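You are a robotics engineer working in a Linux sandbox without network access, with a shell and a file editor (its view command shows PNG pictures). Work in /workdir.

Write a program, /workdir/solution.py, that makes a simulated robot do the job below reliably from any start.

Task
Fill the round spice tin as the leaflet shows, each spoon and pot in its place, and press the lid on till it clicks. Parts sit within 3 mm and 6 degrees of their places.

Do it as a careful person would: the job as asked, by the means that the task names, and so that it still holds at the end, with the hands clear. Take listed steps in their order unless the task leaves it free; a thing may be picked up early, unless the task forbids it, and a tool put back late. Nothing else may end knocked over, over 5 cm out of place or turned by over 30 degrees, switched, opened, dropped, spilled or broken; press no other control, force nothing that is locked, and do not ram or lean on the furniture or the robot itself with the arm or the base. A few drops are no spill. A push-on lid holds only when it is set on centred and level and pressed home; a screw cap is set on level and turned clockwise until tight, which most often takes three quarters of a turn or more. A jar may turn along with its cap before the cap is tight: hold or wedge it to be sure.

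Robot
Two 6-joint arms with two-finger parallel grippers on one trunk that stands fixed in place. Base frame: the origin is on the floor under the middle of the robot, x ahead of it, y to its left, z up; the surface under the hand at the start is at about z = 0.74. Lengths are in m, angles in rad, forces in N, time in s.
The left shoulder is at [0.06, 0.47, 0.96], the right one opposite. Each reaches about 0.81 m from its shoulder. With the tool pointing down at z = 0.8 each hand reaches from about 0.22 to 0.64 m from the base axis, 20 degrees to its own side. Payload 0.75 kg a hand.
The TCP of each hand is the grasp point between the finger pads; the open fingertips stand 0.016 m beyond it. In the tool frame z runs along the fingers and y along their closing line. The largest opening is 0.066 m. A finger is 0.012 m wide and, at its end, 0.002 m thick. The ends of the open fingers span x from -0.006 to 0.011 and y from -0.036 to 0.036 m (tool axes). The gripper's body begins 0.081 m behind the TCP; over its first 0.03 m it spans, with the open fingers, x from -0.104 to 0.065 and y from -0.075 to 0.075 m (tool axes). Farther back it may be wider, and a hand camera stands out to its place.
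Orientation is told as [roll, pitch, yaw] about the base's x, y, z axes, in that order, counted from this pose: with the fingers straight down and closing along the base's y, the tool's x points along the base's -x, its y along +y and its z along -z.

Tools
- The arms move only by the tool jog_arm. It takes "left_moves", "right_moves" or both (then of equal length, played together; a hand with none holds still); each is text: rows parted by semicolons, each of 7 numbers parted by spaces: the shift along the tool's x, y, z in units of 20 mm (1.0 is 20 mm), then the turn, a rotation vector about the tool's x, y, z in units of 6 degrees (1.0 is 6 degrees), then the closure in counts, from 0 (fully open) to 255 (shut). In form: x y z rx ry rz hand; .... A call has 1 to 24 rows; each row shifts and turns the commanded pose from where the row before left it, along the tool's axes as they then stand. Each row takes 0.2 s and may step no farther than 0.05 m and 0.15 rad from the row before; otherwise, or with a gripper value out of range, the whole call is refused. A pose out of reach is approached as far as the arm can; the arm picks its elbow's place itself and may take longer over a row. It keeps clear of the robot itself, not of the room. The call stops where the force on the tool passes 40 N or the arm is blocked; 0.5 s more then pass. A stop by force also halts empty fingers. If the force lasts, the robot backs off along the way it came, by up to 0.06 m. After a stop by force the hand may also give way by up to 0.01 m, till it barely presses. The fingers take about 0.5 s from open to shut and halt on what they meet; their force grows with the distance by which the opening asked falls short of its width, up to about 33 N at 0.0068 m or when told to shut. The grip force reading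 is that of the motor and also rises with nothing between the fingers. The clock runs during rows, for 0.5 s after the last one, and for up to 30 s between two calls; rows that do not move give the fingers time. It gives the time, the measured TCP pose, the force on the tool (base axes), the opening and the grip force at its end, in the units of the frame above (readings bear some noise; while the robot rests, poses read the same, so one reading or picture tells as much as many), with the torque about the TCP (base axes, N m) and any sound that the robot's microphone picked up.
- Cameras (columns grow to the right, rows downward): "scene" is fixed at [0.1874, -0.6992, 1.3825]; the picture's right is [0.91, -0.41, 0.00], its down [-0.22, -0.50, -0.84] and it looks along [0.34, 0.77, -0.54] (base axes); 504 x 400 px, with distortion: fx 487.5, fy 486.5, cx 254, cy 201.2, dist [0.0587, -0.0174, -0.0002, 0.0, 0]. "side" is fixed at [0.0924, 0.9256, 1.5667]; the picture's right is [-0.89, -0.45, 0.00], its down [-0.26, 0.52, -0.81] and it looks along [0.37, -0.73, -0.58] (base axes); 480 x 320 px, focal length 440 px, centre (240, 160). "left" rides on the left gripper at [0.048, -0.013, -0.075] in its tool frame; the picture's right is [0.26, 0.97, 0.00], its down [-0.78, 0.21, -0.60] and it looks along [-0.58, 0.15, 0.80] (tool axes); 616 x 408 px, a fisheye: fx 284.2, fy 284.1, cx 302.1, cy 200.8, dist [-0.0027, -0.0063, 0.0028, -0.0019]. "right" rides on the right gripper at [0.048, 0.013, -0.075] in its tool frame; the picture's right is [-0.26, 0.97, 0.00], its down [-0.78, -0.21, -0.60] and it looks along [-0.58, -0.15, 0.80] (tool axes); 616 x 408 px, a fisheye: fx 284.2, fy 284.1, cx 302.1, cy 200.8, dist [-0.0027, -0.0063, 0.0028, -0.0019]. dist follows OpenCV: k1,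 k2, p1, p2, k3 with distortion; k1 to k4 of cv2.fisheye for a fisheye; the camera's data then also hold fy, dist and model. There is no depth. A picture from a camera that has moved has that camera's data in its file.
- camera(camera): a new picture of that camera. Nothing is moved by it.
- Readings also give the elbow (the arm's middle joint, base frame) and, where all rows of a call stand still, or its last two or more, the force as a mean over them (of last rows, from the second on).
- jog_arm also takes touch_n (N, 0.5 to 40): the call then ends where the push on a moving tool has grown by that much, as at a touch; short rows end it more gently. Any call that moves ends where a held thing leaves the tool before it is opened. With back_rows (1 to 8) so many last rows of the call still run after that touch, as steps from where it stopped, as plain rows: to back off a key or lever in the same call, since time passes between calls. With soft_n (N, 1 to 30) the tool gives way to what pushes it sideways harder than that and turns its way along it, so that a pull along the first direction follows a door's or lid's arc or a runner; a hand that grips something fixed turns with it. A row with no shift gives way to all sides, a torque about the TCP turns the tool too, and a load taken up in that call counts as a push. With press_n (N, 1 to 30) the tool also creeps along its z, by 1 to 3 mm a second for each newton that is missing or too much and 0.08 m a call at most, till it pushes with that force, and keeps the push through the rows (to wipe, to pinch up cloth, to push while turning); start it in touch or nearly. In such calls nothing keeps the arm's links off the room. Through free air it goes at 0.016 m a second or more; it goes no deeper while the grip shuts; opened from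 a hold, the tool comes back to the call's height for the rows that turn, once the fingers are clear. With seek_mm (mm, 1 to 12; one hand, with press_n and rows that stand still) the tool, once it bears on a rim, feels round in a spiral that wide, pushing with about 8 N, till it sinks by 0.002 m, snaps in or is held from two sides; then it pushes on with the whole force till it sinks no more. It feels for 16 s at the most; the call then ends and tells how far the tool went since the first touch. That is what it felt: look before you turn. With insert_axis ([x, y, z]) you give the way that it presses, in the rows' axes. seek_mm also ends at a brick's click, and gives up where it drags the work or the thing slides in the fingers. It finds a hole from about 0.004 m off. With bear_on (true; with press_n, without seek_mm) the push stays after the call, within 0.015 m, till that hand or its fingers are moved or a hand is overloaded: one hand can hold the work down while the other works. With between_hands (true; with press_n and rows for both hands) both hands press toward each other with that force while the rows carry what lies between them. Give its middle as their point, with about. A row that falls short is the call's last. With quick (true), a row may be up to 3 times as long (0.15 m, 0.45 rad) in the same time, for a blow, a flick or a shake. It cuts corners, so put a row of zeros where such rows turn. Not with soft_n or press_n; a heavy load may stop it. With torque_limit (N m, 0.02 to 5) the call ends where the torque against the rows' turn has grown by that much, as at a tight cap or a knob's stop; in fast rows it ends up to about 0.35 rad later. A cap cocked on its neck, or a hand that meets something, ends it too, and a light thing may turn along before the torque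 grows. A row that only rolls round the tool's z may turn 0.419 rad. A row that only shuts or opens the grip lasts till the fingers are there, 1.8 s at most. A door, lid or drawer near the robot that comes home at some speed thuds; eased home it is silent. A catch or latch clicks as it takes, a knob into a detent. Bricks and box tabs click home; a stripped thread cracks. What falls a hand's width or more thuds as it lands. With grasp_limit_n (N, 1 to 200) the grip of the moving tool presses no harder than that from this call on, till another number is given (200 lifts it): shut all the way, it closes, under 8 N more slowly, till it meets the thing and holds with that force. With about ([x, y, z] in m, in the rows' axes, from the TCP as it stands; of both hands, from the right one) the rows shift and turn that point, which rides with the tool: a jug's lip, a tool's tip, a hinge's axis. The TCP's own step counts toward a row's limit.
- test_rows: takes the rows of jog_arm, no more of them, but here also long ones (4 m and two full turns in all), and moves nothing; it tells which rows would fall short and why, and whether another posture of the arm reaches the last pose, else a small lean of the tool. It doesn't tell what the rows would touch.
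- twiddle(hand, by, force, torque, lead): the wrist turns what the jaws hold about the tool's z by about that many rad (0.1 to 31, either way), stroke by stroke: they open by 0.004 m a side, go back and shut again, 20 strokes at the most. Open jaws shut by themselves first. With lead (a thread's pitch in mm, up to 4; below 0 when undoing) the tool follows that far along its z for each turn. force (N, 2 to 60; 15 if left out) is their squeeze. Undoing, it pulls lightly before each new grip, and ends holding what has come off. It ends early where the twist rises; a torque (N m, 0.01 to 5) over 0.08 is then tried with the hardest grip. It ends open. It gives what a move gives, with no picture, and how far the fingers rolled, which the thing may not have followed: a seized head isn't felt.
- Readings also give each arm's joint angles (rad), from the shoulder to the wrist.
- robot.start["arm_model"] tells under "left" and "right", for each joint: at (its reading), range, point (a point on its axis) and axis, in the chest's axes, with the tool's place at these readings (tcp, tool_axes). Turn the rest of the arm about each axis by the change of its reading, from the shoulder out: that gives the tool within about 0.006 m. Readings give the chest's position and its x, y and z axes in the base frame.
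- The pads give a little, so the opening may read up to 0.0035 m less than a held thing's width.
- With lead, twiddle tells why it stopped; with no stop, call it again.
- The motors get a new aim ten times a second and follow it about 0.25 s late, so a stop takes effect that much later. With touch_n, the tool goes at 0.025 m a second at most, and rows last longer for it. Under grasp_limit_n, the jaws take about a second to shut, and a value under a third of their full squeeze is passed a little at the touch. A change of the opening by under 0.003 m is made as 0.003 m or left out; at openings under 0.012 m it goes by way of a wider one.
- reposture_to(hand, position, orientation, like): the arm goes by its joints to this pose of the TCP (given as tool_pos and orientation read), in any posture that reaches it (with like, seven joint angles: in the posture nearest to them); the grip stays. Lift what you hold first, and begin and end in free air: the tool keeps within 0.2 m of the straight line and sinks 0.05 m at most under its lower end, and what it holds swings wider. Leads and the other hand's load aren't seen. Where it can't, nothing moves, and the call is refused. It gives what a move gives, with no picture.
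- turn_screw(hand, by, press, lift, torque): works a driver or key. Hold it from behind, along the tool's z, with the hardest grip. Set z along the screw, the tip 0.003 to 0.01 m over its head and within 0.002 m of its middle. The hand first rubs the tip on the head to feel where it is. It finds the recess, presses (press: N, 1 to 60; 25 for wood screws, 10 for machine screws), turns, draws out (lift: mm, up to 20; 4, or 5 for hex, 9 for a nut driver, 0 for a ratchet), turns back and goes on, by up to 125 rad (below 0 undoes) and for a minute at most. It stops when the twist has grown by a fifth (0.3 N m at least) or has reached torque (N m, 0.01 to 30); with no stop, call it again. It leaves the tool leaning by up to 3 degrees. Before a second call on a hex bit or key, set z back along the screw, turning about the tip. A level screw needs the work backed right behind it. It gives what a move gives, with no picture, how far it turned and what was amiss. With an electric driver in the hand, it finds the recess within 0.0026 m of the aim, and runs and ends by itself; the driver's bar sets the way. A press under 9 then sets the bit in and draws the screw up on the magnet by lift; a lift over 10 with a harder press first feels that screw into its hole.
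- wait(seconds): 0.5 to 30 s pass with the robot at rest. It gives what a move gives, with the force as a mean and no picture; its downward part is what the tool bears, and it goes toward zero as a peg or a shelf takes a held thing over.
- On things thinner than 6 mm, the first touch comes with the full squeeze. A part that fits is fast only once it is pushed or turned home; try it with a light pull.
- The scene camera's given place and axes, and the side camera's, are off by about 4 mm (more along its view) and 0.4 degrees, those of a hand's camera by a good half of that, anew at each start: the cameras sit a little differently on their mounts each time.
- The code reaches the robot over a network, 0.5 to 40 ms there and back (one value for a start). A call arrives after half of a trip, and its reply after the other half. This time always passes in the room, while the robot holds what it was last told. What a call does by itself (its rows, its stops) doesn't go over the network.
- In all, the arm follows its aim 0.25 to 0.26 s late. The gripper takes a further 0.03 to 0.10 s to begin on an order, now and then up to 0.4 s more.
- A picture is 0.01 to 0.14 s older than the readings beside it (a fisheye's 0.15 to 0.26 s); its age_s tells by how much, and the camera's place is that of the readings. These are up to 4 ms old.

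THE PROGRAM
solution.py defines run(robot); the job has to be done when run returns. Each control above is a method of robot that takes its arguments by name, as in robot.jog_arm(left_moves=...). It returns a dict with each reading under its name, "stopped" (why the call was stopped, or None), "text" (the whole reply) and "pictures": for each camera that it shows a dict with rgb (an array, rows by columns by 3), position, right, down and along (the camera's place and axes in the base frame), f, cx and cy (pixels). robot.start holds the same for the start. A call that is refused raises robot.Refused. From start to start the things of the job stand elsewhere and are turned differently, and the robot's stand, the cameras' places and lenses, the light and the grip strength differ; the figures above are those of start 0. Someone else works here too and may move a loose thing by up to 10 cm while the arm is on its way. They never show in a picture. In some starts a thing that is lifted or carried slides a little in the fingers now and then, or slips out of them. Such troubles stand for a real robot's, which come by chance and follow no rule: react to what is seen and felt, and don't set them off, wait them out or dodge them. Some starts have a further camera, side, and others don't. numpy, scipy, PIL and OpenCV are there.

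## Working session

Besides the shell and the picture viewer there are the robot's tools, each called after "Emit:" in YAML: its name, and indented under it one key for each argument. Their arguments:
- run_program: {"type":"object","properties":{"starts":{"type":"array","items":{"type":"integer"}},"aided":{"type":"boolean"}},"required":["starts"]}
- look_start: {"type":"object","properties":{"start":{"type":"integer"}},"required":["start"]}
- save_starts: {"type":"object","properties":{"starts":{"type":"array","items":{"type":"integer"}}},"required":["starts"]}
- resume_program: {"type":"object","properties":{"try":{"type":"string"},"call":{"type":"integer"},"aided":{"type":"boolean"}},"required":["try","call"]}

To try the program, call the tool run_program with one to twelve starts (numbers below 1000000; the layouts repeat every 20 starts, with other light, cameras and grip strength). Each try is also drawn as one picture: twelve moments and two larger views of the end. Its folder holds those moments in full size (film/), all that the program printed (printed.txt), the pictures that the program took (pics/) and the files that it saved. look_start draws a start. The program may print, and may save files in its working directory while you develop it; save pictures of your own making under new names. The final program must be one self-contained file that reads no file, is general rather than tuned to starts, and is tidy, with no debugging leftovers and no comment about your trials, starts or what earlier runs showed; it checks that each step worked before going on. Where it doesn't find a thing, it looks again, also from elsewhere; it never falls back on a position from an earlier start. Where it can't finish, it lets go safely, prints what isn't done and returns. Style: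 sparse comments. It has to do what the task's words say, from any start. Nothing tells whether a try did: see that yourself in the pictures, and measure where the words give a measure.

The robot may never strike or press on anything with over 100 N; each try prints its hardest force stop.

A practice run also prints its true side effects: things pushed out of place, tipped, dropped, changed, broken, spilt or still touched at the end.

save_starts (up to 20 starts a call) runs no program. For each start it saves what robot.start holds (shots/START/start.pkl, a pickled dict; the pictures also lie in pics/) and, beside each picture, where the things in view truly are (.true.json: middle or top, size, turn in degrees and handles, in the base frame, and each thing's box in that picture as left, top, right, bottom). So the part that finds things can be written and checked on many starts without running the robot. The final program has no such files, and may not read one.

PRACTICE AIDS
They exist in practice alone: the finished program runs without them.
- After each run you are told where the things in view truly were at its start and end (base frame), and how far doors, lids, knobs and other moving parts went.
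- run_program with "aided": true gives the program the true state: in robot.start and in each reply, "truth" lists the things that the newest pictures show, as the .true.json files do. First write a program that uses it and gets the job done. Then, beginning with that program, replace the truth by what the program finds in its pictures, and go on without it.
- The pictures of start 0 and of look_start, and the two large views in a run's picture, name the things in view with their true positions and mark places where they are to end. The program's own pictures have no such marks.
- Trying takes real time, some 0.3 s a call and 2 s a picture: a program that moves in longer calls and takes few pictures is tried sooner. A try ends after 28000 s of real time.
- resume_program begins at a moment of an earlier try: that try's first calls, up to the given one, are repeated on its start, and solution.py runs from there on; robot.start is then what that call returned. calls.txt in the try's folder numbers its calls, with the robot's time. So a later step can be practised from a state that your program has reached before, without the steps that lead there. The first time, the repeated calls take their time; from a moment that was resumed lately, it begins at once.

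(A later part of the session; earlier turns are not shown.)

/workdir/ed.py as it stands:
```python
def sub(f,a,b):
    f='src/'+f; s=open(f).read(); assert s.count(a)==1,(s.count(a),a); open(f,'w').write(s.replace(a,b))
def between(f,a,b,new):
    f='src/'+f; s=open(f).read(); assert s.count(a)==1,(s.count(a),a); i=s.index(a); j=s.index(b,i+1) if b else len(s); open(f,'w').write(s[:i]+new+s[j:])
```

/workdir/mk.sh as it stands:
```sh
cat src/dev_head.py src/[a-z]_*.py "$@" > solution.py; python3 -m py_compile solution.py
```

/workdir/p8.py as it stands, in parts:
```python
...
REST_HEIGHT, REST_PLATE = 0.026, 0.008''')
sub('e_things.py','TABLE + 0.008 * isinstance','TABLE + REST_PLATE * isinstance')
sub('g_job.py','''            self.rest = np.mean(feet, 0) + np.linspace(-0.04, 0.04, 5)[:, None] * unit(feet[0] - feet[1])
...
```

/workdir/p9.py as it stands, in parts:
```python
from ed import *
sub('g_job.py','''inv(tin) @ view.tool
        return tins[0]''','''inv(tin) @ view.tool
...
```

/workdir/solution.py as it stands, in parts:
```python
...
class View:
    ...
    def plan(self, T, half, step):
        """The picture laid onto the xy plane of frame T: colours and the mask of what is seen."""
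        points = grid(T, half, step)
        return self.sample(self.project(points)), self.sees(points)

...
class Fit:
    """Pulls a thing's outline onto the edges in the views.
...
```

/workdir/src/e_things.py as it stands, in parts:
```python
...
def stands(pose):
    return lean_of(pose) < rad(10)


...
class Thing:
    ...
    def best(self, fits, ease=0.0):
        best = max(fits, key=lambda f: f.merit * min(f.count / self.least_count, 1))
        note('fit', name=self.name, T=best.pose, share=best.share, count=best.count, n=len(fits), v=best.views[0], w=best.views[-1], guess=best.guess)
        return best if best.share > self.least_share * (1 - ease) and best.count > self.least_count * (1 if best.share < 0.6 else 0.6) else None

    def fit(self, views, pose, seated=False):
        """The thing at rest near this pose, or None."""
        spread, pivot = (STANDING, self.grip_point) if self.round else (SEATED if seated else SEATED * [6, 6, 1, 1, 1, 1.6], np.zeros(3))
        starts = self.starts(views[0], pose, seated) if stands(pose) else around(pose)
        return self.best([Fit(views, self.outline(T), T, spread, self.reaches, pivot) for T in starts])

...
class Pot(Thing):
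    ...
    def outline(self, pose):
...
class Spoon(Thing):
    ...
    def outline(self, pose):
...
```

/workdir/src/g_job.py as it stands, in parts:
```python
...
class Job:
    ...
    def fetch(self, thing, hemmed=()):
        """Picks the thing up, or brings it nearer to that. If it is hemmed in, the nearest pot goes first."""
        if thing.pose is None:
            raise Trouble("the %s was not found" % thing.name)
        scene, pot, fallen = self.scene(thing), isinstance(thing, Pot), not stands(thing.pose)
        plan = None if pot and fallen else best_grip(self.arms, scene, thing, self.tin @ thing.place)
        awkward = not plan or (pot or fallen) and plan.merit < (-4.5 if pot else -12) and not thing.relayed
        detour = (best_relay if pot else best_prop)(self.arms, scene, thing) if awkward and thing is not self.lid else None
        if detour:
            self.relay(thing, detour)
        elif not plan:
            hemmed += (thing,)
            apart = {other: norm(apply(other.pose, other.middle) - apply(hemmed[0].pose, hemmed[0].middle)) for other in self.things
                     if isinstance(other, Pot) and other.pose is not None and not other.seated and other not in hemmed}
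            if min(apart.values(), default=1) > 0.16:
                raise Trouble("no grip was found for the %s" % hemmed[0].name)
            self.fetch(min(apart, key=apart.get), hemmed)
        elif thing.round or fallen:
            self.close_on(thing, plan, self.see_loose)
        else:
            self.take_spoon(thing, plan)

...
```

View /workdir/runs/034_start65/film.png

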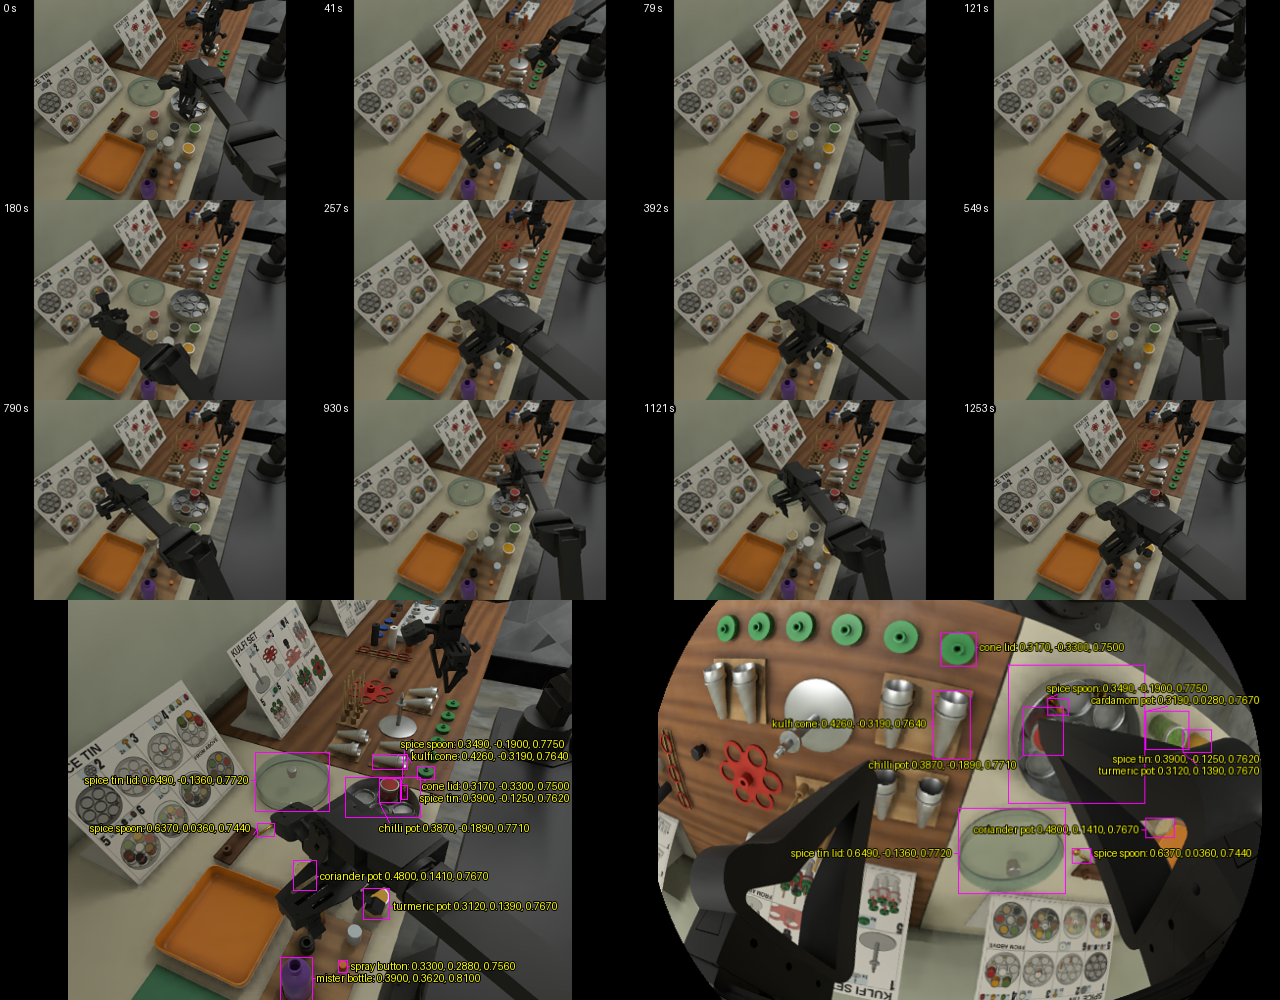

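```bash
cd /workdir; cat an90.py; cat an87.py; python3 lv.py 034_start65 t | grep -v 'fit lid\|fit .* pot\| tin ' | sed -n 1,200p | cut -c1-170 | tail -50
```

```text
from an87 import *
np.set_printoptions(precision=0)
for run in sys.argv[1:]:
    L,arms,things,tin,ground=state(run,10**6); del L
    sp=[t for t in things[:2] if t.pose is not None and not stands(t.pose)]
    if not sp: print(run,'none'); continue
    th=sp[0]; print(run,1e3*apply(th.pose,th.middle),'lean %.0f top toward %.0f'%(deg(lean_of(th.pose)),deg(np.arctan2(th.pose[1,2],th.pose[0,2]))))
    others=[t for t in things if t is not th]; near=sorted([t for t in others if t.pose is not None],key=lambda t:norm((t.pose-th.pose)[:2,3]))
    for name,keep in [('all',others)]+[('no '+t.name[:3],[u for u in others if u is not t]) for t in near[:3]]+[('no pots',[t for t in others if not isinstance(t,Pot)]),('none',[])]:
        sc=Scene(tin,keep,[],ground); P=loose_plans(arms,sc,th)
        print('   ',name,len(P),[(p.arm.name[0],round(float(p.merit),1),round(deg(tilt_of(p.start))),round(1e3*p.point[2])) for p in P[:2]],bool(P and best_prop(arms,sc,th)))
from lv import *
import time
def state(run,idx):
    L=load(run,['x']); arms=[Arm(FR(L[0]['r']),h) for h in('left','right')]; things=leaflet(); ground=[]
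    for e in L[:idx+1]:
        if e['tag']=='calib':
            tin=e['tin']; ground+=list(circle(tin[:3,3],.1,16)[0])
            for a,x in zip(arms,e['errors']): a.errors=x
        if e['tag']=='found':
            for t,T in zip(things,e['poses'].values()):
                t.pose=T
                if T is not None: ground+=list(circle(apply(T,t.middle),t.solids[0][2]+.005,16)[0])
    return L,arms,things,tin,ground
if __name__=='__main__':
  for run,idx,k in [('032_start60',479,1),('032_start60',499,1),('032_start60',520,1),('032_start60',656,1),('032_start60',1046,1)]:
    L,arms,things,tin,ground=state(run,idx); th=things[k]; th.pose=th.laid_flat(L[idx]['T'])
    sc=Scene(tin,[t for t in things if t is not th],[],ground); goal=tin@th.place
    print(idx,th.pose[:3,3],'top toward',deg(np.arctan2(th.pose[1,2],th.pose[0,2])).round())
    for arm in arms:
        h=[(round(sc.merit(arm,th.pose@th.grip(a,t),hand_points(.03)),1),round(deg(a)),round(deg(t)),round(arm.slack(th.pose@th.grip(a,t)),3)) for a in AZIMUTHS for t in TILTS]
        print(' ',arm.name,sorted(h)[::-1][:3],'there',[max(round(sc.merit(arm,goal@th.grip(a,t),hand_points(.027)),1) for a in AZIMUTHS) for t in TILTS[-5:]])
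464 # 324 PLAN chilli pot right merit -3.5 tilt 36 az 50 -> -33 tilt 36
481 # 338 gripped 0.0487
482 # 338 MSG turn 10 merit -3.2 az -34
504 # 353 down [-0.8 -0.4  1.5] lean 1.4
511 # 357 SITS chilli pot [-0.5  0.7  0. ] [-0.4 -0.5  9.7]
513 # 357 PLAN cumin pot left merit -1.7 tilt 36 az 30 -> -93 tilt 36
529 # 370 gripped 0.0485
530 # 370 MSG turn 330 merit -0.3 az -93
553 # 386 down [0.5 0.7 1.6] lean 1.1
560 # 390 SITS cumin pot [ 0.1  0.6 -0.2] [ -0.3  -0.2 -29.7]
562 # 390 MSG no grip was found for the spoon
608 # 429 fit spoon 0.28/15 n16 [301.8  99.9 748.1] yaw -65 lean 2.1 d [-7.8  3.9  0.1] | err [-48.2 290.5   4.1] yaw -94 tilt 0
609 # 429 fit spoon 0.20/8 n16 [311.4 102.6 747.9] yaw -170 lean 1.9 d [ 1.8  6.6 -0.1] | err [-37.4 293.6   3.9] yaw -94 tilt 0
610 # 429 fit spoon 0.40/16 n16 [311.   95.5 748. ] yaw -57 lean 0.9 d [ 1.4 -0.5 -0. ] | err [-38.3 285.2   4. ] yaw -94 tilt 0
611 # 429 fit spoon 0.43/23 n16 [608.8  54.1 748. ] yaw -125 lean 0.5 d [1.6 0.1 0. ] | err [-27.9  18.2  35. ] yaw -22 tilt 91
612 # 429 fit spoon 0.17/10 n16 [614.4  59.6 747.9] yaw -77 lean 1.5 d [-2.4 -4.  -0.1] | err [-22.9  22.8  34.9] yaw -22 tilt 91
613 # 429 fit spoon 0.38/24 n16 [592.9  44.7 748. ] yaw 28 lean 0.5 d [ 1.3  0.3 -0. ] | err [-43.9   9.   35. ] yaw -22 tilt 91
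614 # 429 MSG assign spoon []
628 # 429 MSG assign lid [0.55]
629 # 429 SEARCH spoon 0.95 [647.3  56.7 743.6] yaw -21 lean 90.6 | err [-0.9 -8.2 -0.7] yaw -22 tilt 91
631 # 429 MSG no grip was found for the spoon
676 # 467 MSG assign spoon []
684 # 467 MSG assign lid [0.54]
685 # 467 SEARCH spoon 0.96 [647.4  56.7 744.2] yaw -22 lean 90.3 | err [-1.  -8.1  0.1] yaw -22 tilt 91
687 # 467 MSG no grip was found for the spoon
732 # 505 MSG assign spoon []
740 # 505 MSG assign lid [0.53]
741 # 505 SEARCH spoon 0.94 [646.8  57.  744.3] yaw -21 lean 91.2 | err [-1.2 -8.  -0.3] yaw -22 tilt 91
743 # 505 MSG no grip was found for the spoon
788 # 543 fit spoon 0.23/14 n16 [314.1  96.8 748. ] yaw -179 lean 0.8 d [2.1 2.  0. ] | err [-34.6 287.1   4. ] yaw -94 tilt 0
789 # 543 fit spoon 0.51/31 n16 [311.2  92.8 748. ] yaw -60 lean 1.9 d [0.4 0.4 0. ] | err [-38.8 282.4   4. ] yaw -94 tilt 0
790 # 543 fit spoon 0.21/9 n16 [315.5 102.8 747.9] yaw 180 lean 1.9 d [ 3.5  8.  -0.1] | err [-33.4 293.8   3.9] yaw -94 tilt 0
791 # 543 MSG assign spoon [0.23]
802 # 543 MSG assign lid [0.53]
803 # 543 SEARCH spoon 0.99 [647.1  56.5 744.1] yaw -21 lean 90.4 | err [-1.1 -8.4 -0.1] yaw -22 tilt 91
805 # 543 MSG no grip was found for the spoon
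850 # 581 fit spoon 0.33/18 n16 [603.5  46.3 748.1] yaw -132 lean 1.2 d [ 5.9 -2.9  0.1] | err [-32.9  10.2  35.1] yaw -22 tilt 91
851 # 581 fit spoon 0.33/20 n16 [601.7  51.8 748.1] yaw -16 lean 1.6 d [ 5.3 -1.   0.1] | err [-34.5  15.6  35.1] yaw -22 tilt 91
852 # 581 fit spoon 0.38/21 n16 [589.9  35.8 748. ] yaw -136 lean 0.6 d [1.9 1.  0. ] | err [-46.8   0.   35. ] yaw -22 tilt 91
853 # 581 MSG assign spoon []
864 # 581 MSG assign lid [0.53]
865 # 581 SEARCH spoon 1.00 [647.5  56.6 744.2] yaw -22 lean 90.1 | err [-1.1 -8.1  0.2] yaw -22 tilt 91
867 # 581 MSG no grip was found for the spoon
912 # 619 fit spoon 0.43/23 n16 [611.6  50.4 748. ] yaw -135 lean 0.5 d [ 2. -0. -0.] | err [-25.1  14.5  35. ] yaw -22 tilt 91
913 # 619 fit spoon 0.30/18 n16 [607.2  55.7 748.1] yaw -7 lean 0.9 d [2.4 1.7 0.1] | err [-29.5  19.3  35.1] yaw -22 tilt 91
914 # 619 fit spoon 0.14/8 n16 [617.   64.2 747.9] yaw -54 lean 1.2 d [ 0.2 -4.2 -0.1] | err [-20.   27.6  34.9] yaw -22 tilt 91
915 # 619 MSG assign spoon []
929 # 619 MSG assign lid [0.54]
930 # 619 SEARCH spoon 0.91 [647.2  56.4 744.3] yaw -21 lean 91.0 | err [-1.  -8.5 -0.3] yaw -22 tilt 91
932 # 619 MSG no grip was found for the spoon
```

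```bash
cd /workdir; python3 lv.py 034_start65 t | grep -v 'fit lid\|fit .* pot\| tin ' | cut -c1-170 | head -64; python3 an90.py 034_start65
```

```text
90 # 70 calib [ 388.8 -130.   740. ] yaw -93 lean 0.0 [0.4 0.4 0.6 0.5 0.5 0.4]
124 # 102 fit spoon 0.72/41 n16 [685.3 134.6 747.9] yaw -95 lean 1.7 d [ 1.3  1.4 -0.1] | err [ 0.4 -7.3 -0.1] yaw -95 tilt 0
125 # 102 fit spoon 0.78/46 n16 [685.8 132.7 747.9] yaw -96 lean 0.4 d [ 1.8 -0.5 -0.1] | err [ 0.7 -8.1 -0.1] yaw -95 tilt 0
126 # 102 fit spoon 0.72/43 n16 [685.8 133.7 748.1] yaw -100 lean 0.8 d [1.8 0.5 0.1] | err [ 0.8 -6.9  0.1] yaw -95 tilt 0
127 # 102 fit spoon 0.76/45 n16 [679.1  62.8 747.9] yaw -94 lean 0.5 d [ 1.1  1.6 -0.1] | err [-0.6 -8.1 -0.1] yaw -95 tilt 0
128 # 102 fit spoon 0.78/46 n16 [679.9  63.2 748. ] yaw -90 lean 0.3 d [ 0.7  2.  -0. ] | err [-0.1 -7.9 -0. ] yaw -95 tilt 0
129 # 102 fit spoon 0.80/48 n16 [678.6  64.4 748. ] yaw -100 lean 0.9 d [-0.6  3.2  0. ] | err [-1.  -6.9  0. ] yaw -95 tilt 0
130 # 102 MSG assign spoon [0.84 0.88]
141 # 102 MSG assign lid [0.54]
143 # 102 PLAN spoon left merit -8.2 tilt 56 az -51 -> -78 tilt 56
147 # 105 fit spoon 0.86/44 n16 [683.6 134.4 748.5] yaw -95 lean 0.2 d [-2.2  1.7  0.5] | err [-1.4 -6.5  0.5] yaw -95 tilt 0
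152 # 109 fit spoon 0.68/78 n16 [683.8 134.2 748.3] yaw -96 lean 0.1 d [ 0.3 -0.2 -0.2] | err [-1.1 -6.8  0.3] yaw -95 tilt 0
157 # 113 gripped 0.0053
163 # 118 fit spoon 0.79/38 n16 [681.4 137.1 747.9] yaw -45 lean 1.3 d [-0.9 -0.4 -0.4] | err [-2.4 -6.2 -0.1] yaw -45 tilt 6
168 # 122 fit spoon 0.59/65 n16 [682.  135.8 748. ] yaw -45 lean 2.7 d [ 0.6 -1.3  0.1] | err [-2.2 -6.7 -0. ] yaw -45 tilt 6
170 # 123 gripped 0.0055
171 # 123 MSG stem [-3.3  3.9]
174 # 125 PLAN spoon left merit -8.2 tilt 56 az -46 -> -108 tilt 56
175 # 125 MSG turn 20 merit -5.5 az -78
181 # 130 MSG DROP spoon 1
182 # 130 MSG the spoon has slipped out
227 # 168 fit spoon 0.72/42 n16 [680.1  62.4 747.9] yaw -95 lean 0.3 d [ 0.9  1.2 -0.1] | err [-0.9 -8.4 -0.1] yaw -95 tilt 0
228 # 168 fit spoon 0.80/48 n16 [679.5  63.7 748. ] yaw -104 lean 0.7 d [0.3 2.5 0. ] | err [-1.3 -7.6  0. ] yaw -95 tilt 0
229 # 168 fit spoon 0.86/51 n16 [679.2  61.9 748. ] yaw -85 lean 1.6 d [-1.2  0.7 -0. ] | err [-1.2 -8.6 -0. ] yaw -95 tilt 0
230 # 168 MSG assign spoon [0.87]
238 # 168 MSG assign lid [0.54]
239 # 168 SEARCH spoon 0.93 [637.8  82.8 743.9] yaw 111 lean 89.4 | err [-1.2 -8.3  0.3] yaw 111 tilt 88
241 # 168 PLAN spoon left merit -7.4 tilt 56 az -40 -> -78 tilt 56
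245 # 171 fit spoon 0.64/35 n16 [678.2  63.3 748.9] yaw -95 lean 0.9 d [-0.9  1.4  0.9] | err [-2.9 -7.3  0.9] yaw -95 tilt 0
251 # 176 fit spoon 0.66/76 n16 [679.2  62.9 748.3] yaw -95 lean 1.4 d [ 1.  -0.4 -0.6] | err [-2.4 -7.6  0.3] yaw -95 tilt 0
254 # 178 gripped 0.0044
260 # 183 fit spoon 0.69/36 n16 [679.8  63.4 748.6] yaw -46 lean 1.4 d [-0.6 -0.   0.2] | err [-1.5 -8.   0.6] yaw -45 tilt 0
265 # 187 fit spoon 0.61/70 n16 [680.4  63.2 748.3] yaw -46 lean 2.3 d [ 0.7 -0.2 -0.3] | err [-1.4 -7.9  0.3] yaw -45 tilt 0
268 # 189 gripped 0.0055
269 # 189 MSG stem [1.2 1.4]
271 # 190 MSG turn 20 merit -5.0 az -78
286 # 201 fit spoon 0.65/57 n10 [ 345.1 -197.1  783. ] yaw -73 lean 2.0 d [ 0.2 -5.7 -0.5] | err [-3.5 -4.   0. ] yaw -72 tilt 0
304 # 216 fit spoon 0.66/29 n5 [ 347.2 -195.3  750.4] yaw -74 lean 5.0 d [-1.   5.6 -0.6] | err [-3.2 -4.6  0.3] yaw -73 tilt 4
305 # 216 down [0.4 0.2 7.2] lean 5.0
325 # 232 fit spoon 0.64/85 n8 [ 345.5 -194.9  744. ] yaw -72 lean 3.6 d [-0.3  0.4  0.8] | err [-3.3 -5.  -0. ] yaw -73 tilt 4
326 # 232 SITS spoon [-0.2  2.   0.8] [-3.5  0.9 20.6]
328 # 232 PLAN square 50 right merit -13.7 tilt 0 az 87 -> 87 tilt 0
333 # 235 fit spoon 0.71/29 n8 [ 346.1 -195.   743. ] yaw -72 lean 4.2 d [-0.1  0.4  0.1] | err [-2.8 -4.8 -1.1] yaw -73 tilt 4
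334 # 235 SITS spoon [0.1 2.3 0.1] [-4.2  1.1 21. ]
341 # 239 fit spoon 0.64/54 n8 [ 346.3 -195.1  743.6] yaw -70 lean 4.4 d [ 0.1  0.5 -0.1] | err [-2.6 -4.7 -0.5] yaw -73 tilt 4
342 # 239 SITS spoon [ 0.2  2.5 -0.2] [-4.5  1.  22.5]
348 # 244 gripped 0.008
349 # 244 MSG stem [1.  4.8]
369 # 260 fit spoon 0.71/94 n8 [ 345.5 -195.2  743.8] yaw -94 lean 0.3 d [0.1 0.  0.8] | err [-3.5 -5.  -0.2] yaw -94 tilt 0
370 # 260 SITS spoon [0.2 0.2 0.8] [-0.3  0.  -1.5]
372 # 260 PLAN prop left merit -12.4 tilt 32 az -0 -> -60 tilt 24
378 # 265 fit spoon 0.61/51 n7 [635.4  82.8 744. ] yaw 110 lean 88.5 d [-0.8 -2.6 -1. ] | err [-3.6 -8.   0.8] yaw 111 tilt 88
385 # 271 fit spoon 0.55/88 n7 [635.2  82.1 744.2] yaw 110 lean 88.1 d [1.3 1.9 0.3] | err [-3.9 -8.4  1.3] yaw 111 tilt 88
398 # 283 gripped 0.0042
399 # 284 jog_arm left 493.2 stopped in row 2 (left hand): the held thing left the tool; the commanded pose is now the measured one [583.8  72.6 761.7] [-1.   1.2 -0.7] 0
400 # 284 MSG the left arm was stopped: stopped in row 2 (left hand): the held thing left the tool; the commanded pose is now the measured one
447 # 324 fit spoon 0.41/22 n16 [606.1  46.4 748. ] yaw -126 lean 0.8 d [1.3 0.8 0. ] | err [-30.4  10.4  35. ] yaw -22 tilt 91
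448 # 324 fit spoon 0.32/19 n16 [604.   50.7 748.1] yaw -16 lean 1.0 d [4.  1.5 0.1] | err [-32.5  14.7  35.1] yaw -22 tilt 91
449 # 324 fit spoon 0.38/21 n16 [592.   34.9 748. ] yaw -136 lean 0.7 d [2.8 0.1 0. ] | err [-44.6  -1.   35. ] yaw -22 tilt 91
450 # 324 MSG assign spoon []
461 # 324 MSG assign lid [0.53]
462 # 324 SEARCH spoon 0.94 [646.9  56.7 744.9] yaw -21 lean 91.6 | err [-1.1 -8.3  0. ] yaw -22 tilt 91
464 # 324 PLAN chilli pot right merit -3.5 tilt 36 az 50 -> -33 tilt 36
481 # 338 gripped 0.0487
034_start65 [629.   9. 745.] lean 90 top toward -111
    all 0 [] False
    no cor 0 [] False
    no lid 0 [] False
    no pep 0 [] False
    no pots 0 [] False
    none 0 [] False
```

```bash
cd /workdir; cp -r src src_bak8; cat > e4.py <<'E'
from ed import *
sub('e_things.py',"return self.best([Fit(views, self.outline(T), T, spread, self.reaches, pivot) for T in starts])","return self.best([Fit(views, self.outline(T), T, spread, self.reaches, pivot) for T in starts], 0 if stands(pose) else 0.3)")
sub('g_job.py',"awkward = not plan or (pot or fallen) and plan.merit < (-4.5 if pot else -12) and not thing.relayed","awkward = not plan or (pot or fallen) and not thing.relayed and (hemmed or plan.merit < (-4.5 if pot else -12))")
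sub('g_job.py',"If it is hemmed in, the nearest pot goes first.","If it is hemmed in, the nearest pot is cleared away first.")
E
python3 e4.py; sed -i 's/^SPOON,POTS,LID=.*/SPOON,POTS,LID=0,2,.5/' ex10.py; sh mk.sh ex10.py; tail -1 solution.py
```

```text
SPOON,POTS,LID=0,2,.5
```

Emit:
run_program:
  starts: [69,70,71,72,73,74]
  aided: true

```text
start 69: the program ran to its end; ended at 1763 s after 986 calls; force stops 1, the hardest at 40 N; side effects: none; picture: runs/035_start69/film.png
truly, at the start (base frame, m): spice tin middle [0.418, -0.108, 0.762], turned -86.0 degrees; salt pot middle [0.406, 0.134, 0.767], turned 90.0 degrees; chilli pot middle [0.478, 0.048, 0.767], turned 90.0 degrees; turmeric pot middle [0.336, 0.124, 0.767], turned 86.0 degrees; cardamom pot middle [0.332, 0.049, 0.767], turned 92.0 degrees; cumin pot middle [0.56, 0.103, 0.767], turned 61.0 degrees; pepper pot middle [0.405, 0.046, 0.767], turned 82.0 degrees; coriander pot middle [0.477, 0.136, 0.767], turned 99.0 degrees; spice spoon middle [0.677, 0.126, 0.779], turned -75.0 degrees; spice spoon middle [0.695, 0.058, 0.779], turned -75.0 degrees; spice tin lid middle [0.648, -0.113, 0.772], turned 91.0 degrees; mister pump middle [0.409, 0.215, 0.817], turned -90.0 degrees; kulfi cone middle [0.426, -0.319, 0.764], turned -90.0 degrees; mister cap middle [0.33, 0.225, 0.765], turned 90.0 degrees; cone rest middle [0.425, -0.355, 0.746], turned -90.0 degrees; kulfi cone middle [0.568, -0.319, 0.764], turned -90.0 degrees
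truly, at the end (base frame, m): spice tin middle [0.424, -0.108, 0.762], turned -87.0 degrees; salt pot middle [0.424, -0.108, 0.771], turned -7.0 degrees; chilli pot middle [0.427, -0.172, 0.771], turned 12.0 degrees; turmeric pot middle [0.481, -0.137, 0.771], turned -61.0 degrees; cardamom pot middle [0.478, -0.074, 0.771], turned 46.0 degrees; cumin pot middle [0.421, -0.045, 0.771], turned -34.0 degrees; pepper pot middle [0.367, -0.079, 0.771], turned -63.0 degrees; coriander pot middle [0.371, -0.143, 0.771], turned -115.0 degrees; spice spoon middle [0.387, -0.18, 0.775], turned -89.0 degrees; spice spoon middle [0.347, -0.113, 0.775], turned -87.0 degrees; spice tin lid middle [0.424, -0.108, 0.806], turned 65.0 degrees; mister pump middle [0.409, 0.217, 0.817], turned -90.0 degrees; mister bottle middle [0.391, 0.361, 0.81], turned -90.0 degrees; kulfi cone middle [0.426, -0.319, 0.764], turned -90.0 degrees; spray button middle [0.331, 0.288, 0.756], turned -90.0 degrees; cone lid middle [0.317, -0.33, 0.75], turned 90.0 degrees
sp- sp+ sp+ ! salt pot slip ! left arm was stopped: stopped in row 2 (left hand): force on tool pass sa- ! salt pot is not where it was sa+ ! cardamom pot slip ca- ca- ca+ tu+ ch+ co- co+ pe+ cu+ sp+ ! lid slip li- li+ The tin is filled and its lid has clicked home.

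start 70: the program ran to its end; ended at 1148 s after 579 calls; force stops 0; side effects: none; picture: runs/035_start70/film.png
truly, at the start (base frame, m): spice tin middle [0.402, -0.118, 0.762], turned -82.0 degrees; salt pot middle [0.411, 0.128, 0.767], turned 94.0 degrees; chilli pot middle [0.488, 0.045, 0.767], turned 78.0 degrees; turmeric pot middle [0.298, 0.111, 0.767], turned 95.0 degrees; cardamom pot middle [0.337, 0.036, 0.767], turned 91.0 degrees; cumin pot middle [0.558, 0.127, 0.767], turned 95.0 degrees; pepper pot middle [0.409, 0.051, 0.767], turned 97.0 degrees; coriander pot middle [0.48, 0.151, 0.767], turned 88.0 degrees; spice spoon middle [0.661, 0.126, 0.779], turned -92.0 degrees; spice spoon middle [0.659, 0.056, 0.779], turned -92.0 degrees; spice tin lid middle [0.637, -0.131, 0.772], turned 89.0 degrees; mister pump middle [0.409, 0.215, 0.817], turned -90.0 degrees; mister cap middle [0.33, 0.225, 0.765], turned 90.0 degrees; spray button middle [0.33, 0.288, 0.756], turned -90.0 degrees; mister collar middle [0.41, 0.28, 0.76], turned 90.0 degrees; mister board middle [0.375, 0.3, 0.786], turned -90.0 degrees
truly, at the end (base frame, m): spice tin middle [0.402, -0.118, 0.762], turned -82.0 degrees; salt pot middle [0.411, 0.128, 0.767], turned 94.0 degrees; chilli pot middle [0.488, 0.045, 0.767], turned 78.0 degrees; turmeric pot middle [0.298, 0.111, 0.767], turned 95.0 degrees; cardamom pot middle [0.337, 0.036, 0.767], turned 91.0 degrees; cumin pot middle [0.558, 0.127, 0.767], turned 95.0 degrees; pepper pot middle [0.409, 0.051, 0.767], turned 97.0 degrees; coriander pot middle [0.48, 0.151, 0.767], turned 88.0 degrees; spice spoon middle [0.71, 0.194, 0.744], turned -13.0 degrees; spice spoon middle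 [0.373, -0.19, 0.775], turned -82.0 degrees; spice tin lid middle [0.637, -0.131, 0.772], turned 89.0 degrees; mister pump middle [0.409, 0.215, 0.817], turned -90.0 degrees; mister bottle middle [0.39, 0.362, 0.81], turned -90.0 degrees; spray button middle [0.33, 0.288, 0.756], turned -90.0 degrees; cone lid middle [0.317, -0.33, 0.75], turned 90.0 degrees; mister cap middle [0.33, 0.225, 0.765], turned 90.0 degrees
! left arm was stopped: stopped in row 1 (left hand): held thing left to ! spoon's place is out of reach ! spoon's place is out of reach sp- sp+ ! no grip was found for spoon ! no grip was found for spoon ! spoon was not gripped ! no grip was found for spoon ! no grip was found for spoon ! no grip was found for spoon ! no grip was found for spoon Not done: spoon is not in its place; salt pot is not in its place; car

start 71: the program ran to its end; ended at 1350 s after 762 calls; force stops 0; side effects: none; picture: runs/035_start71/film.png
truly, at the start (base frame, m): spice tin middle [0.388, -0.11, 0.762], turned -97.0 degrees; salt pot middle [0.394, 0.148, 0.767], turned 84.0 degrees; chilli pot middle [0.483, 0.05, 0.767], turned 88.0 degrees; turmeric pot middle [0.313, 0.122, 0.767], turned 99.0 degrees; cardamom pot middle [0.325, 0.043, 0.767], turned 90.0 degrees; cumin pot middle [0.555, 0.137, 0.767], turned 84.0 degrees; pepper pot middle [0.41, 0.065, 0.767], turned 78.0 degrees; coriander pot middle [0.485, 0.141, 0.767], turned 91.0 degrees; spice spoon middle [0.64, 0.142, 0.779], turned -88.0 degrees; spice spoon middle [0.642, 0.072, 0.779], turned -88.0 degrees; spice tin lid middle [0.642, -0.104, 0.772], turned 95.0 degrees; mister pump middle [0.409, 0.215, 0.817], turned -90.0 degrees; mister cap middle [0.33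, 0.225, 0.765], turned 90.0 degrees; spray button middle [0.33, 0.288, 0.756], turned -90.0 degrees; mister collar middle [0.41, 0.28, 0.76], turned 90.0 degrees; kulfi cone middle [0.426, -0.319, 0.764], turned -90.0 degrees
truly, at the end (base frame, m): spice tin middle [0.39, -0.11, 0.762], turned -96.0 degrees; salt pot middle [0.39, -0.11, 0.771], turned -43.0 degrees; chilli pot middle [0.383, -0.175, 0.771], turned -118.0 degrees; turmeric pot middle [0.442, -0.148, 0.771], turned -65.0 degrees; cardamom pot middle [0.449, -0.084, 0.771], turned -23.0 degrees; cumin pot middle [0.396, -0.046, 0.771], turned -24.0 degrees; pepper pot middle [0.337, -0.073, 0.771], turned -169.0 degrees; coriander pot middle [0.331, -0.136, 0.771], turned 111.0 degrees; spice spoon middle [0.345, -0.173, 0.775], turned -96.0 degrees; spice spoon middle [0.313, -0.102, 0.775], turned -95.0 degrees; spice tin lid middle [0.39, -0.11, 0.806], turned 28.0 degrees; mister pump middle [0.409, 0.215, 0.817], turned -90.0 degrees; mister bottle middle [0.39, 0.362, 0.81], turned -90.0 degrees; spray button middle [0.33, 0.288, 0.756], turned -90.0 degrees; kulfi cone middle [0.426, -0.319, 0.764], turned -90.0 degrees; cone lid middle [0.317, -0.33, 0.75], turned 90.0 degrees
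sp- sp+ sp+ sa+ ca+ tu+ ch- ch+ co- ! coriander pot slip co- co+ ! pepper pot slip pe+ cu+ li+ The tin is filled and its lid has clicked home.

start 72: the program ran to its end; ended at 1304 s after 754 calls; force stops 0; side effects: none; picture: runs/035_start72/film.png
truly, at the start (base frame, m): spice tin middle [0.388, -0.125, 0.762], turned -82.0 degrees; salt pot middle [0.409, 0.123, 0.767], turned 96.0 degrees; chilli pot middle [0.482, 0.03, 0.767], turned 89.0 degrees; turmeric pot middle [0.337, 0.118, 0.767], turned 94.0 degrees; cardamom pot middle [0.324, 0.032, 0.767], turned 82.0 degrees; cumin pot middle [0.563, 0.146, 0.767], turned 85.0 degrees; pepper pot middle [0.399, 0.035, 0.767], turned 90.0 degrees; coriander pot middle [0.486, 0.143, 0.767], turned 88.0 degrees; spice spoon middle [0.658, 0.123, 0.779], turned -82.0 degrees; spice spoon middle [0.668, 0.053, 0.779], turned -82.0 degrees; spice tin lid middle [0.645, -0.109, 0.772], turned 83.0 degrees; kulfi cone middle [0.426, -0.319, 0.764], turned -90.0 degrees; cone lid middle [0.317, -0.33, 0.75], turned 90.0 degrees; cone rest middle [0.425, -0.355, 0.746], turned -90.0 degrees; kulfi cone middle [0.426, -0.391, 0.764], turned -90.0 degrees; cone lid middle [0.317, -0.404, 0.75], turned 90.0 degrees
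truly, at the end (base frame, m): spice tin middle [0.39, -0.13, 0.762], turned -82.0 degrees; salt pot middle [0.39, -0.13, 0.771], turned -20.0 degrees; chilli pot middle [0.399, -0.193, 0.771], turned 45.0 degrees; turmeric pot middle [0.45, -0.154, 0.771], turned -37.0 degrees; cardamom pot middle [0.44, -0.091, 0.771], turned -31.0 degrees; cumin pot middle [0.381, -0.065, 0.771], turned -173.0 degrees; pepper pot middle [0.331, -0.105, 0.771], turned 140.0 degrees; coriander pot middle [0.338, -0.17, 0.771], turned 68.0 degrees; spice spoon middle [0.361, -0.202, 0.775], turned -83.0 degrees; spice spoon middle [0.312, -0.14, 0.775], turned -82.0 degrees; spice tin lid middle [0.39, -0.13, 0.806], turned 11.0 degrees; mister pump middle [0.409, 0.215, 0.817], turned -90.0 degrees; mister bottle middle [0.39, 0.362, 0.81], turned -90.0 degrees; kulfi cone middle [0.426, -0.319, 0.764], turned -90.0 degrees; spray button middle [0.33, 0.288, 0.756], turned -90.0 degrees; cone lid middle [0.317, -0.33, 0.75], turned 90.0 degrees
sp- sp+ sp+ sa+ ca+ tu+ ! chilli pot slip ch+ co- co+ pe+ ! cumin pot slip cu- cu+ sp+ li+ The tin is filled and its lid has clicked home.

start 73: the program ran to its end; ended at 1345 s after 787 calls; force stops 0; side effects: none; picture: runs/035_start73/film.png
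truly, at the start (base frame, m): spice tin middle [0.398, -0.106, 0.762], turned -87.0 degrees; salt pot middle [0.398, 0.112, 0.767], turned 100.0 degrees; chilli pot middle [0.482, 0.049, 0.767], turned 81.0 degrees; turmeric pot middle [0.321, 0.133, 0.767], turned 85.0 degrees; cardamom pot middle [0.315, 0.056, 0.767], turned 82.0 degrees; cumin pot middle [0.558, 0.101, 0.767], turned 80.0 degrees; pepper pot middle [0.405, 0.043, 0.767], turned 90.0 degrees; coriander pot middle [0.477, 0.153, 0.767], turned 88.0 degrees; spice spoon middle [0.635, 0.12, 0.779], turned -77.0 degrees; spice spoon middle [0.651, 0.052, 0.779], turned -77.0 degrees; spice tin lid middle [0.639, -0.115, 0.772], turned 97.0 degrees; mister pump middle [0.409, 0.215, 0.817], turned -90.0 degrees; mister cap middle [0.33, 0.225, 0.765], turned 90.0 degrees; kulfi cone middle [0.426, -0.319, 0.764], turned -90.0 degrees; mister collar middle [0.41, 0.28, 0.76], turned 90.0 degrees; mister bottle middle [0.39, 0.362, 0.81], turned -90.0 degrees
truly, at the end (base frame, m): spice tin middle [0.402, -0.101, 0.762], turned -86.0 degrees; salt pot middle [0.402, -0.102, 0.771], turned 162.0 degrees; chilli pot middle [0.405, -0.165, 0.771], turned -75.0 degrees; turmeric pot middle [0.46, -0.13, 0.771], turned -60.0 degrees; cardamom pot middle [0.456, -0.065, 0.771], turned 116.0 degrees; cumin pot middle [0.399, -0.037, 0.771], turned -16.0 degrees; pepper pot middle [0.343, -0.073, 0.771], turned 134.0 degrees; coriander pot middle [0.349, -0.137, 0.771], turned 52.0 degrees; spice spoon middle [0.367, -0.171, 0.775], turned -87.0 degrees; spice spoon middle [0.325, -0.106, 0.775], turned -85.0 degrees; spice tin lid middle [0.402, -0.101, 0.806], turned 51.0 degrees; mister pump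 middle [0.409, 0.215, 0.817], turned -90.0 degrees; mister bottle middle [0.39, 0.362, 0.81], turned -90.0 degrees; kulfi cone middle [0.426, -0.319, 0.764], turned -90.0 degrees; spray button middle [0.33, 0.288, 0.756], turned -90.0 degrees; cone lid middle [0.317, -0.33, 0.75], turned 90.0 degrees
sp- sp+ sp+ sa+ ! cardamom pot slip ca- ! cardamom pot is not where it was ca+ tu+ ch+ co- ! coriander pot slip co- co+ pe+ cu+ li+ The tin is filled and its lid has clicked home.

start 74: the program ran to its end; ended at 2372 s after 1309 calls; force stops 3, the hardest at 42 N; side effects: none; picture: runs/035_start74/film.png
truly, at the start (base frame, m): spice tin middle [0.386, -0.137, 0.762], turned -92.0 degrees; salt pot middle [0.405, 0.143, 0.767], turned 70.0 degrees; chilli pot middle [0.497, 0.055, 0.767], turned 92.0 degrees; turmeric pot middle [0.303, 0.116, 0.767], turned 113.0 degrees; cardamom pot middle [0.31, 0.039, 0.767], turned 90.0 degrees; cumin pot middle [0.562, 0.139, 0.767], turned 101.0 degrees; pepper pot middle [0.397, 0.034, 0.767], turned 67.0 degrees; coriander pot middle [0.485, 0.125, 0.767], turned 90.0 degrees; spice spoon middle [0.644, 0.148, 0.779], turned -79.0 degrees; spice spoon middle [0.657, 0.079, 0.779], turned -79.0 degrees; spice tin lid middle [0.642, -0.106, 0.772], turned 87.0 degrees; kulfi cone middle [0.426, -0.319, 0.764], turned -90.0 degrees; cone lid middle [0.317, -0.33, 0.75], turned 90.0 degrees; cone rest middle [0.425, -0.355, 0.746], turned -90.0 degrees; kulfi cone middle [0.568, -0.319, 0.764], turned -90.0 degrees; kulfi cone middle [0.426, -0.391, 0.764], turned -90.0 degrees
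truly, at the end (base frame, m): spice tin middle [0.39, -0.136, 0.762], turned -91.0 degrees; salt pot middle [0.391, -0.136, 0.771], turned -4.0 degrees; chilli pot middle [0.39, -0.202, 0.771], turned -124.0 degrees; turmeric pot middle [0.445, -0.171, 0.771], turned -41.0 degrees; cardamom pot middle [0.446, -0.106, 0.771], turned -33.0 degrees; cumin pot middle [0.393, -0.072, 0.771], turned -21.0 degrees; pepper pot middle [0.335, -0.103, 0.771], turned 100.0 degrees; coriander pot middle [0.334, -0.168, 0.771], turned -101.0 degrees; spice spoon middle [0.35, -0.203, 0.775], turned -91.0 degrees; spice spoon middle [0.312, -0.135, 0.775], turned -90.0 degrees; spice tin lid middle [0.39, -0.136, 0.806], turned 17.0 degrees; mister pump middle [0.412, 0.214, 0.817], turned -97.0 degrees; mister bottle middle [0.386, 0.359, 0.81], turned -88.0 degrees; spray button middle [0.329, 0.283, 0.756], turned -88.0 degrees; kulfi cone middle [0.426, -0.319, 0.764], turned -90.0 degrees; cone lid middle [0.317, -0.33, 0.75], turned 90.0 degrees
sp- sp+ ! left arm was stopped: stopped in row 12 (left hand): held thing left t sp- sp+ ! salt pot slip sa- ! left arm was stopped: stopped in row 2 (left hand): force on tool pass ! salt pot's place is out of reach ! salt pot's place is out of reach ! left arm was stopped: stopped in row 2 (left hand): force on tool pass ! left arm was stopped: stopped in row 5 (left hand): held thing left to sa+ ca+ tu+ ch- ! chilli pot slip ! right arm was stopped: stopped in row 2 (right hand): force on tool pa ch- ch- ch+ co- co+ pe+ cu+ ! right arm was stopped: stopped in row 2 (right hand): held thing left  ! right arm was stopped: stopped in row 4 (right hand): held thing left  sp+ li+ The tin is filled and its lid has clicked home.
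```

```bash
cd /workdir; python3 lv.py 035_start70 t | grep -v 'fit lid\|fit .* pot\| tin ' | cut -c1-220 | head -70
```

```text
98 # 76 calib [ 407.  -115.6  740. ] yaw -81 lean 0.0 [0.3 0.4 0.4 0.5 0.3 0.3]
132 # 108 fit spoon 0.69/38 n16 [662.4 128.4 747.9] yaw -89 lean 1.6 d [-0.  -1.2 -0.1] | err [ 1.6  3.2 -0.1] yaw -92 tilt 0
133 # 108 fit spoon 0.75/44 n16 [663.5 130.3 748. ] yaw -94 lean 0.3 d [ 1.1  0.7 -0. ] | err [ 2.4  4.4 -0. ] yaw -92 tilt 0
134 # 108 fit spoon 0.78/45 n16 [663.4 128.6 747.9] yaw -95 lean 1.2 d [ 1.  -1.  -0.1] | err [ 2.3  3.2 -0.1] yaw -92 tilt 0
135 # 108 fit spoon 0.76/44 n16 [661.4  59.6 747.9] yaw -90 lean 0.1 d [ 0.2  0.8 -0.1] | err [ 2.4  3.6 -0.1] yaw -92 tilt 0
136 # 108 fit spoon 0.88/53 n16 [664.   61.3 748.1] yaw -95 lean 1.0 d [2.8 2.5 0.1] | err [5.5 5.1 0.1] yaw -92 tilt 0
137 # 108 fit spoon 0.72/44 n16 [663.8  61.4 748. ] yaw -95 lean 0.3 d [ 0.2 -1.  -0. ] | err [ 4.7  5.4 -0. ] yaw -92 tilt 0
138 # 108 fit spoon 0.32/17 n16 [289.5  80.2 748.1] yaw -70 lean 2.2 d [-6.9  3.4  0.1] | err [-370.7   24.5    0. ] yaw -92 tilt 0
139 # 108 fit spoon 0.14/8 n16 [317.7  66.8 748. ] yaw 42 lean 1.9 d [ 4.5  4.4 -0. ] | err [-340.6   11.5   -0.1] yaw -92 tilt 0
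140 # 108 fit spoon 0.47/22 n16 [300.4  73.6 747.9] yaw -52 lean 0.6 d [ 1.6 -0.8 -0.1] | err [-358.6   17.3   -0.1] yaw -92 tilt 0
141 # 108 MSG assign spoon [0.85 0.79]
152 # 108 MSG assign lid [0.54]
154 # 108 PLAN spoon left merit -7.7 tilt 60 az -50 -> -77 tilt 60
158 # 111 fit spoon 0.76/35 n16 [662.2 130.5 748.5] yaw -91 lean 1.0 d [-1.3  0.2  0.5] | err [0.8 4.9 0.5] yaw -92 tilt 0
165 # 117 fit spoon 0.61/67 n16 [662.8 129.6 747.7] yaw -94 lean 0.3 d [ 0.6 -0.8 -0.8] | err [ 1.8  3.8 -0.3] yaw -92 tilt 0
167 # 119 jog_arm left 201.7 stopped in row 1 (left hand): the held thing left the tool; the commanded pose is now the measured one [661.5 127.9 801.6] [0.7 0.7 3.1] 0.0043 []
168 # 119 MSG the left arm was stopped: stopped in row 1 (left hand): the held thing left the tool; the commanded pose is now the measured one
216 # 160 fit spoon 0.72/39 n16 [659.  128.8 748. ] yaw -43 lean 3.7 d [ 0.2 -3.2 -0. ] | err [ 0.2  2.8 -0.1] yaw -44 tilt 6
217 # 160 fit spoon 0.69/40 n16 [660.2 130.9 748. ] yaw -44 lean 1.5 d [ 0.2 -1.1 -0. ] | err [ 1.   3.7 -0. ] yaw -44 tilt 6
218 # 160 fit spoon 0.84/53 n16 [664.1 130.3 747.7] yaw 150 lean 2.8 d [-3.1 -5.3 -0.3] | err [ 3.8  3.  -0.3] yaw -44 tilt 6
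219 # 160 fit spoon 0.80/48 n16 [664.7  60.6 748. ] yaw -100 lean 0.6 d [-1.3 -1.8  0. ] | err [5.8 5.3 0. ] yaw -92 tilt 0
220 # 160 fit spoon 0.81/47 n16 [661.2  59.  747.9] yaw -86 lean 0.3 d [ 0.   1.4 -0.1] | err [ 2.2  3.9 -0.1] yaw -92 tilt 0
221 # 160 fit spoon 0.70/43 n16 [664.  61. 748.] yaw -96 lean 0.2 d [ 1.6 -1.4  0. ] | err [5.1 6.  0. ] yaw -92 tilt 0
222 # 160 fit spoon 0.22/13 n16 [290.   79.4 748. ] yaw 159 lean 1.3 d [-4.   1.4  0. ] | err [-369.7   24.5    0. ] yaw -92 tilt 0
223 # 160 fit spoon 0.52/31 n16 [299.5  75.  747.9] yaw -53 lean 1.6 d [ 1.9 -0.6 -0.1] | err [-359.9   19.2   -0.1] yaw -92 tilt 0
224 # 160 fit spoon 0.00/0 n16 [297.6  75.6 748. ] yaw 0 lean 0.0 d [0. 0. 0.] | err [-361.4   20.6    0. ] yaw -92 tilt 0
225 # 160 MSG assign spoon [0.77 0.84 0.22]
236 # 160 MSG assign lid [0.52]
238 # 160 PLAN spoon left merit -11.4 tilt 48 az 5 -> -66 tilt 48
242 # 163 fit spoon 0.76/38 n16 [661.2 128.2 748.6] yaw -46 lean 5.5 d [-2.9 -2.1  0.6] | err [0.2 2.4 0.4] yaw -44 tilt 6
249 # 169 fit spoon 0.70/80 n16 [661.5 127.6 749. ] yaw -44 lean 6.4 d [ 0.3 -0.6  0.5] | err [-0.   2.   0.8] yaw -44 tilt 6
253 # 172 gripped 0.0061
259 # 177 fit spoon 0.84/52 n7 [664.2 135.6 749.2] yaw 7 lean 4.3 d [ 6.2 -5.2 -0.2] | err [1.9 3.2 1.1] yaw 7 tilt 0
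268 # 185 fit spoon 0.58/74 n16 [667.7 136.2 748.9] yaw 7 lean 7.2 d [-10.9  -3.1  -0.3] | err [3.9 3.5 0.6] yaw 7 tilt 0
274 # 190 gripped 0.0058
275 # 190 MSG stem [4.6 3.5]
279 # 193 PLAN spoon left merit -9.0 tilt 48 az -20 -> -96 tilt 48
282 # 195 MSG drew the rest
283 # 195 MSG the spoon's place is out of reach
294 # 200 MSG the spoon's place is out of reach
346 # 245 fit spoon 0.80/43 n16 [660.7  96.5 747.9] yaw -76 lean 3.8 d [-0.5 -1.9 -0.1] | err [ 1.8  2.2 -0.1] yaw -81 tilt 0
347 # 245 fit spoon 0.79/45 n16 [663.6 100.3 748. ] yaw -86 lean 0.3 d [ 1.2  1.9 -0. ] | err [ 3.6  4.2 -0. ] yaw -81 tilt 0
348 # 245 fit spoon 0.75/43 n16 [663.2  98.6 748. ] yaw -80 lean 0.8 d [ 0.8  1.4 -0. ] | err [ 3.1  3.  -0. ] yaw -81 tilt 0
349 # 245 fit spoon 0.41/22 n16 [676.5 206.9 747.9] yaw -102 lean 2.6 d [-1.5  1.7 -0.1] | err [-33.6  11.5  34.9] yaw -13 tilt 88
350 # 245 fit spoon 0.32/19 n16 [656.1 195.5 747.8] yaw -100 lean 4.1 d [-7.5  4.7 -0.2] | err [-55.4   3.1  34.7] yaw -13 tilt 88
351 # 245 fit spoon 0.15/9 n16 [656.1 216.8 747.6] yaw -15 lean 2.6 d [-7.5 -2.8 -0.4] | err [-55.2  22.3  34.6] yaw -13 tilt 88
352 # 245 MSG assign spoon [0.81]
360 # 245 MSG assign lid [0.52]
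361 # 245 SEARCH spoon 0.83 [705.6 167.7 743.4] yaw 170 lean 80.9 | err [2.  3.6 4.3] yaw -13 tilt 88
363 # 245 PLAN spoon left merit -8.1 tilt 60 az -56 -> -77 tilt 60
367 # 248 fit spoon 0.74/46 n16 [660.2 101.3 748.7] yaw -79 lean 0.6 d [-2.9  2.7  0.7] | err [0.5 5.5 0.7] yaw -81 tilt 0
374 # 254 fit spoon 0.73/89 n16 [661.4 100.  748. ] yaw -80 lean 0.6 d [-0.   2.4 -0.8] | err [ 1.5  4.3 -0. ] yaw -81 tilt 0
379 # 258 gripped 0.0058
385 # 263 fit spoon 0.80/48 n16 [663.2  99.3 747.9] yaw -50 lean 0.6 d [ 1.2 -1.1 -0.1] | err [ 2.3  3.6 -0.1] yaw -49 tilt 0
390 # 267 fit spoon 0.66/79 n16 [663.   99.7 747.9] yaw -49 lean 0.4 d [-0.2  0.3  0. ] | err [ 2.1  3.8 -0.1] yaw -49 tilt 0
394 # 270 gripped 0.0058
395 # 270 MSG stem [ 2.  -0.5]
397 # 271 MSG turn 10 merit -4.2 az -77
412 # 282 fit spoon 0.76/67 n10 [ 379.2 -189.9  785. ] yaw -71 lean 0.3 d [-3.8 10.9  5.9] | err [3.1 6.1 1. ] yaw -71 tilt 0
424 # 291 fit spoon 0.59/26 n5 [ 378.6 -187.5  750.6] yaw -71 lean 1.3 d [ 1.2 -2.3  0. ] | err [4.  4.7 0.6] yaw -72 tilt 3
425 # 291 down [-1.  -0.5  7.7] lean 1.3
445 # 307 fit spoon 0.68/88 n8 [ 377.7 -188.5  743.6] yaw -72 lean 0.4 d [-0.3 -0.1  1. ] | err [ 4.7  1.7 -0.4] yaw -71 tilt 0
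446 # 307 SITS spoon [-0.3  0.1  1. ] [-0.4  0.1  9.9]
448 # 307 PLAN square 50 right merit -13.7 tilt 0 az 99 -> 99 tilt 0
453 # 310 fit spoon 0.63/26 n8 [ 377.8 -187.8  742. ] yaw -70 lean 0.9 d [-0.   0.1 -0.1] | err [ 4.7  2.7 -2. ] yaw -71 tilt 0
454 # 310 SITS spoon [-0.1  0.7 -0.1] [-1.3 -0.1 11. ]
462 # 315 fit spoon 0.60/50 n8 [ 377.7 -188.5  743.6] yaw -70 lean 1.1 d [-0.2  0.1  0.1] | err [ 4.7  2.1 -0.4] yaw -71 tilt 0
463 # 315 SITS spoon [-0.2  0.6  0.1] [-1.2 -0.  11.2]
469 # 320 gripped 0.0074
470 # 320 MSG stem [0.9 1.3]
```

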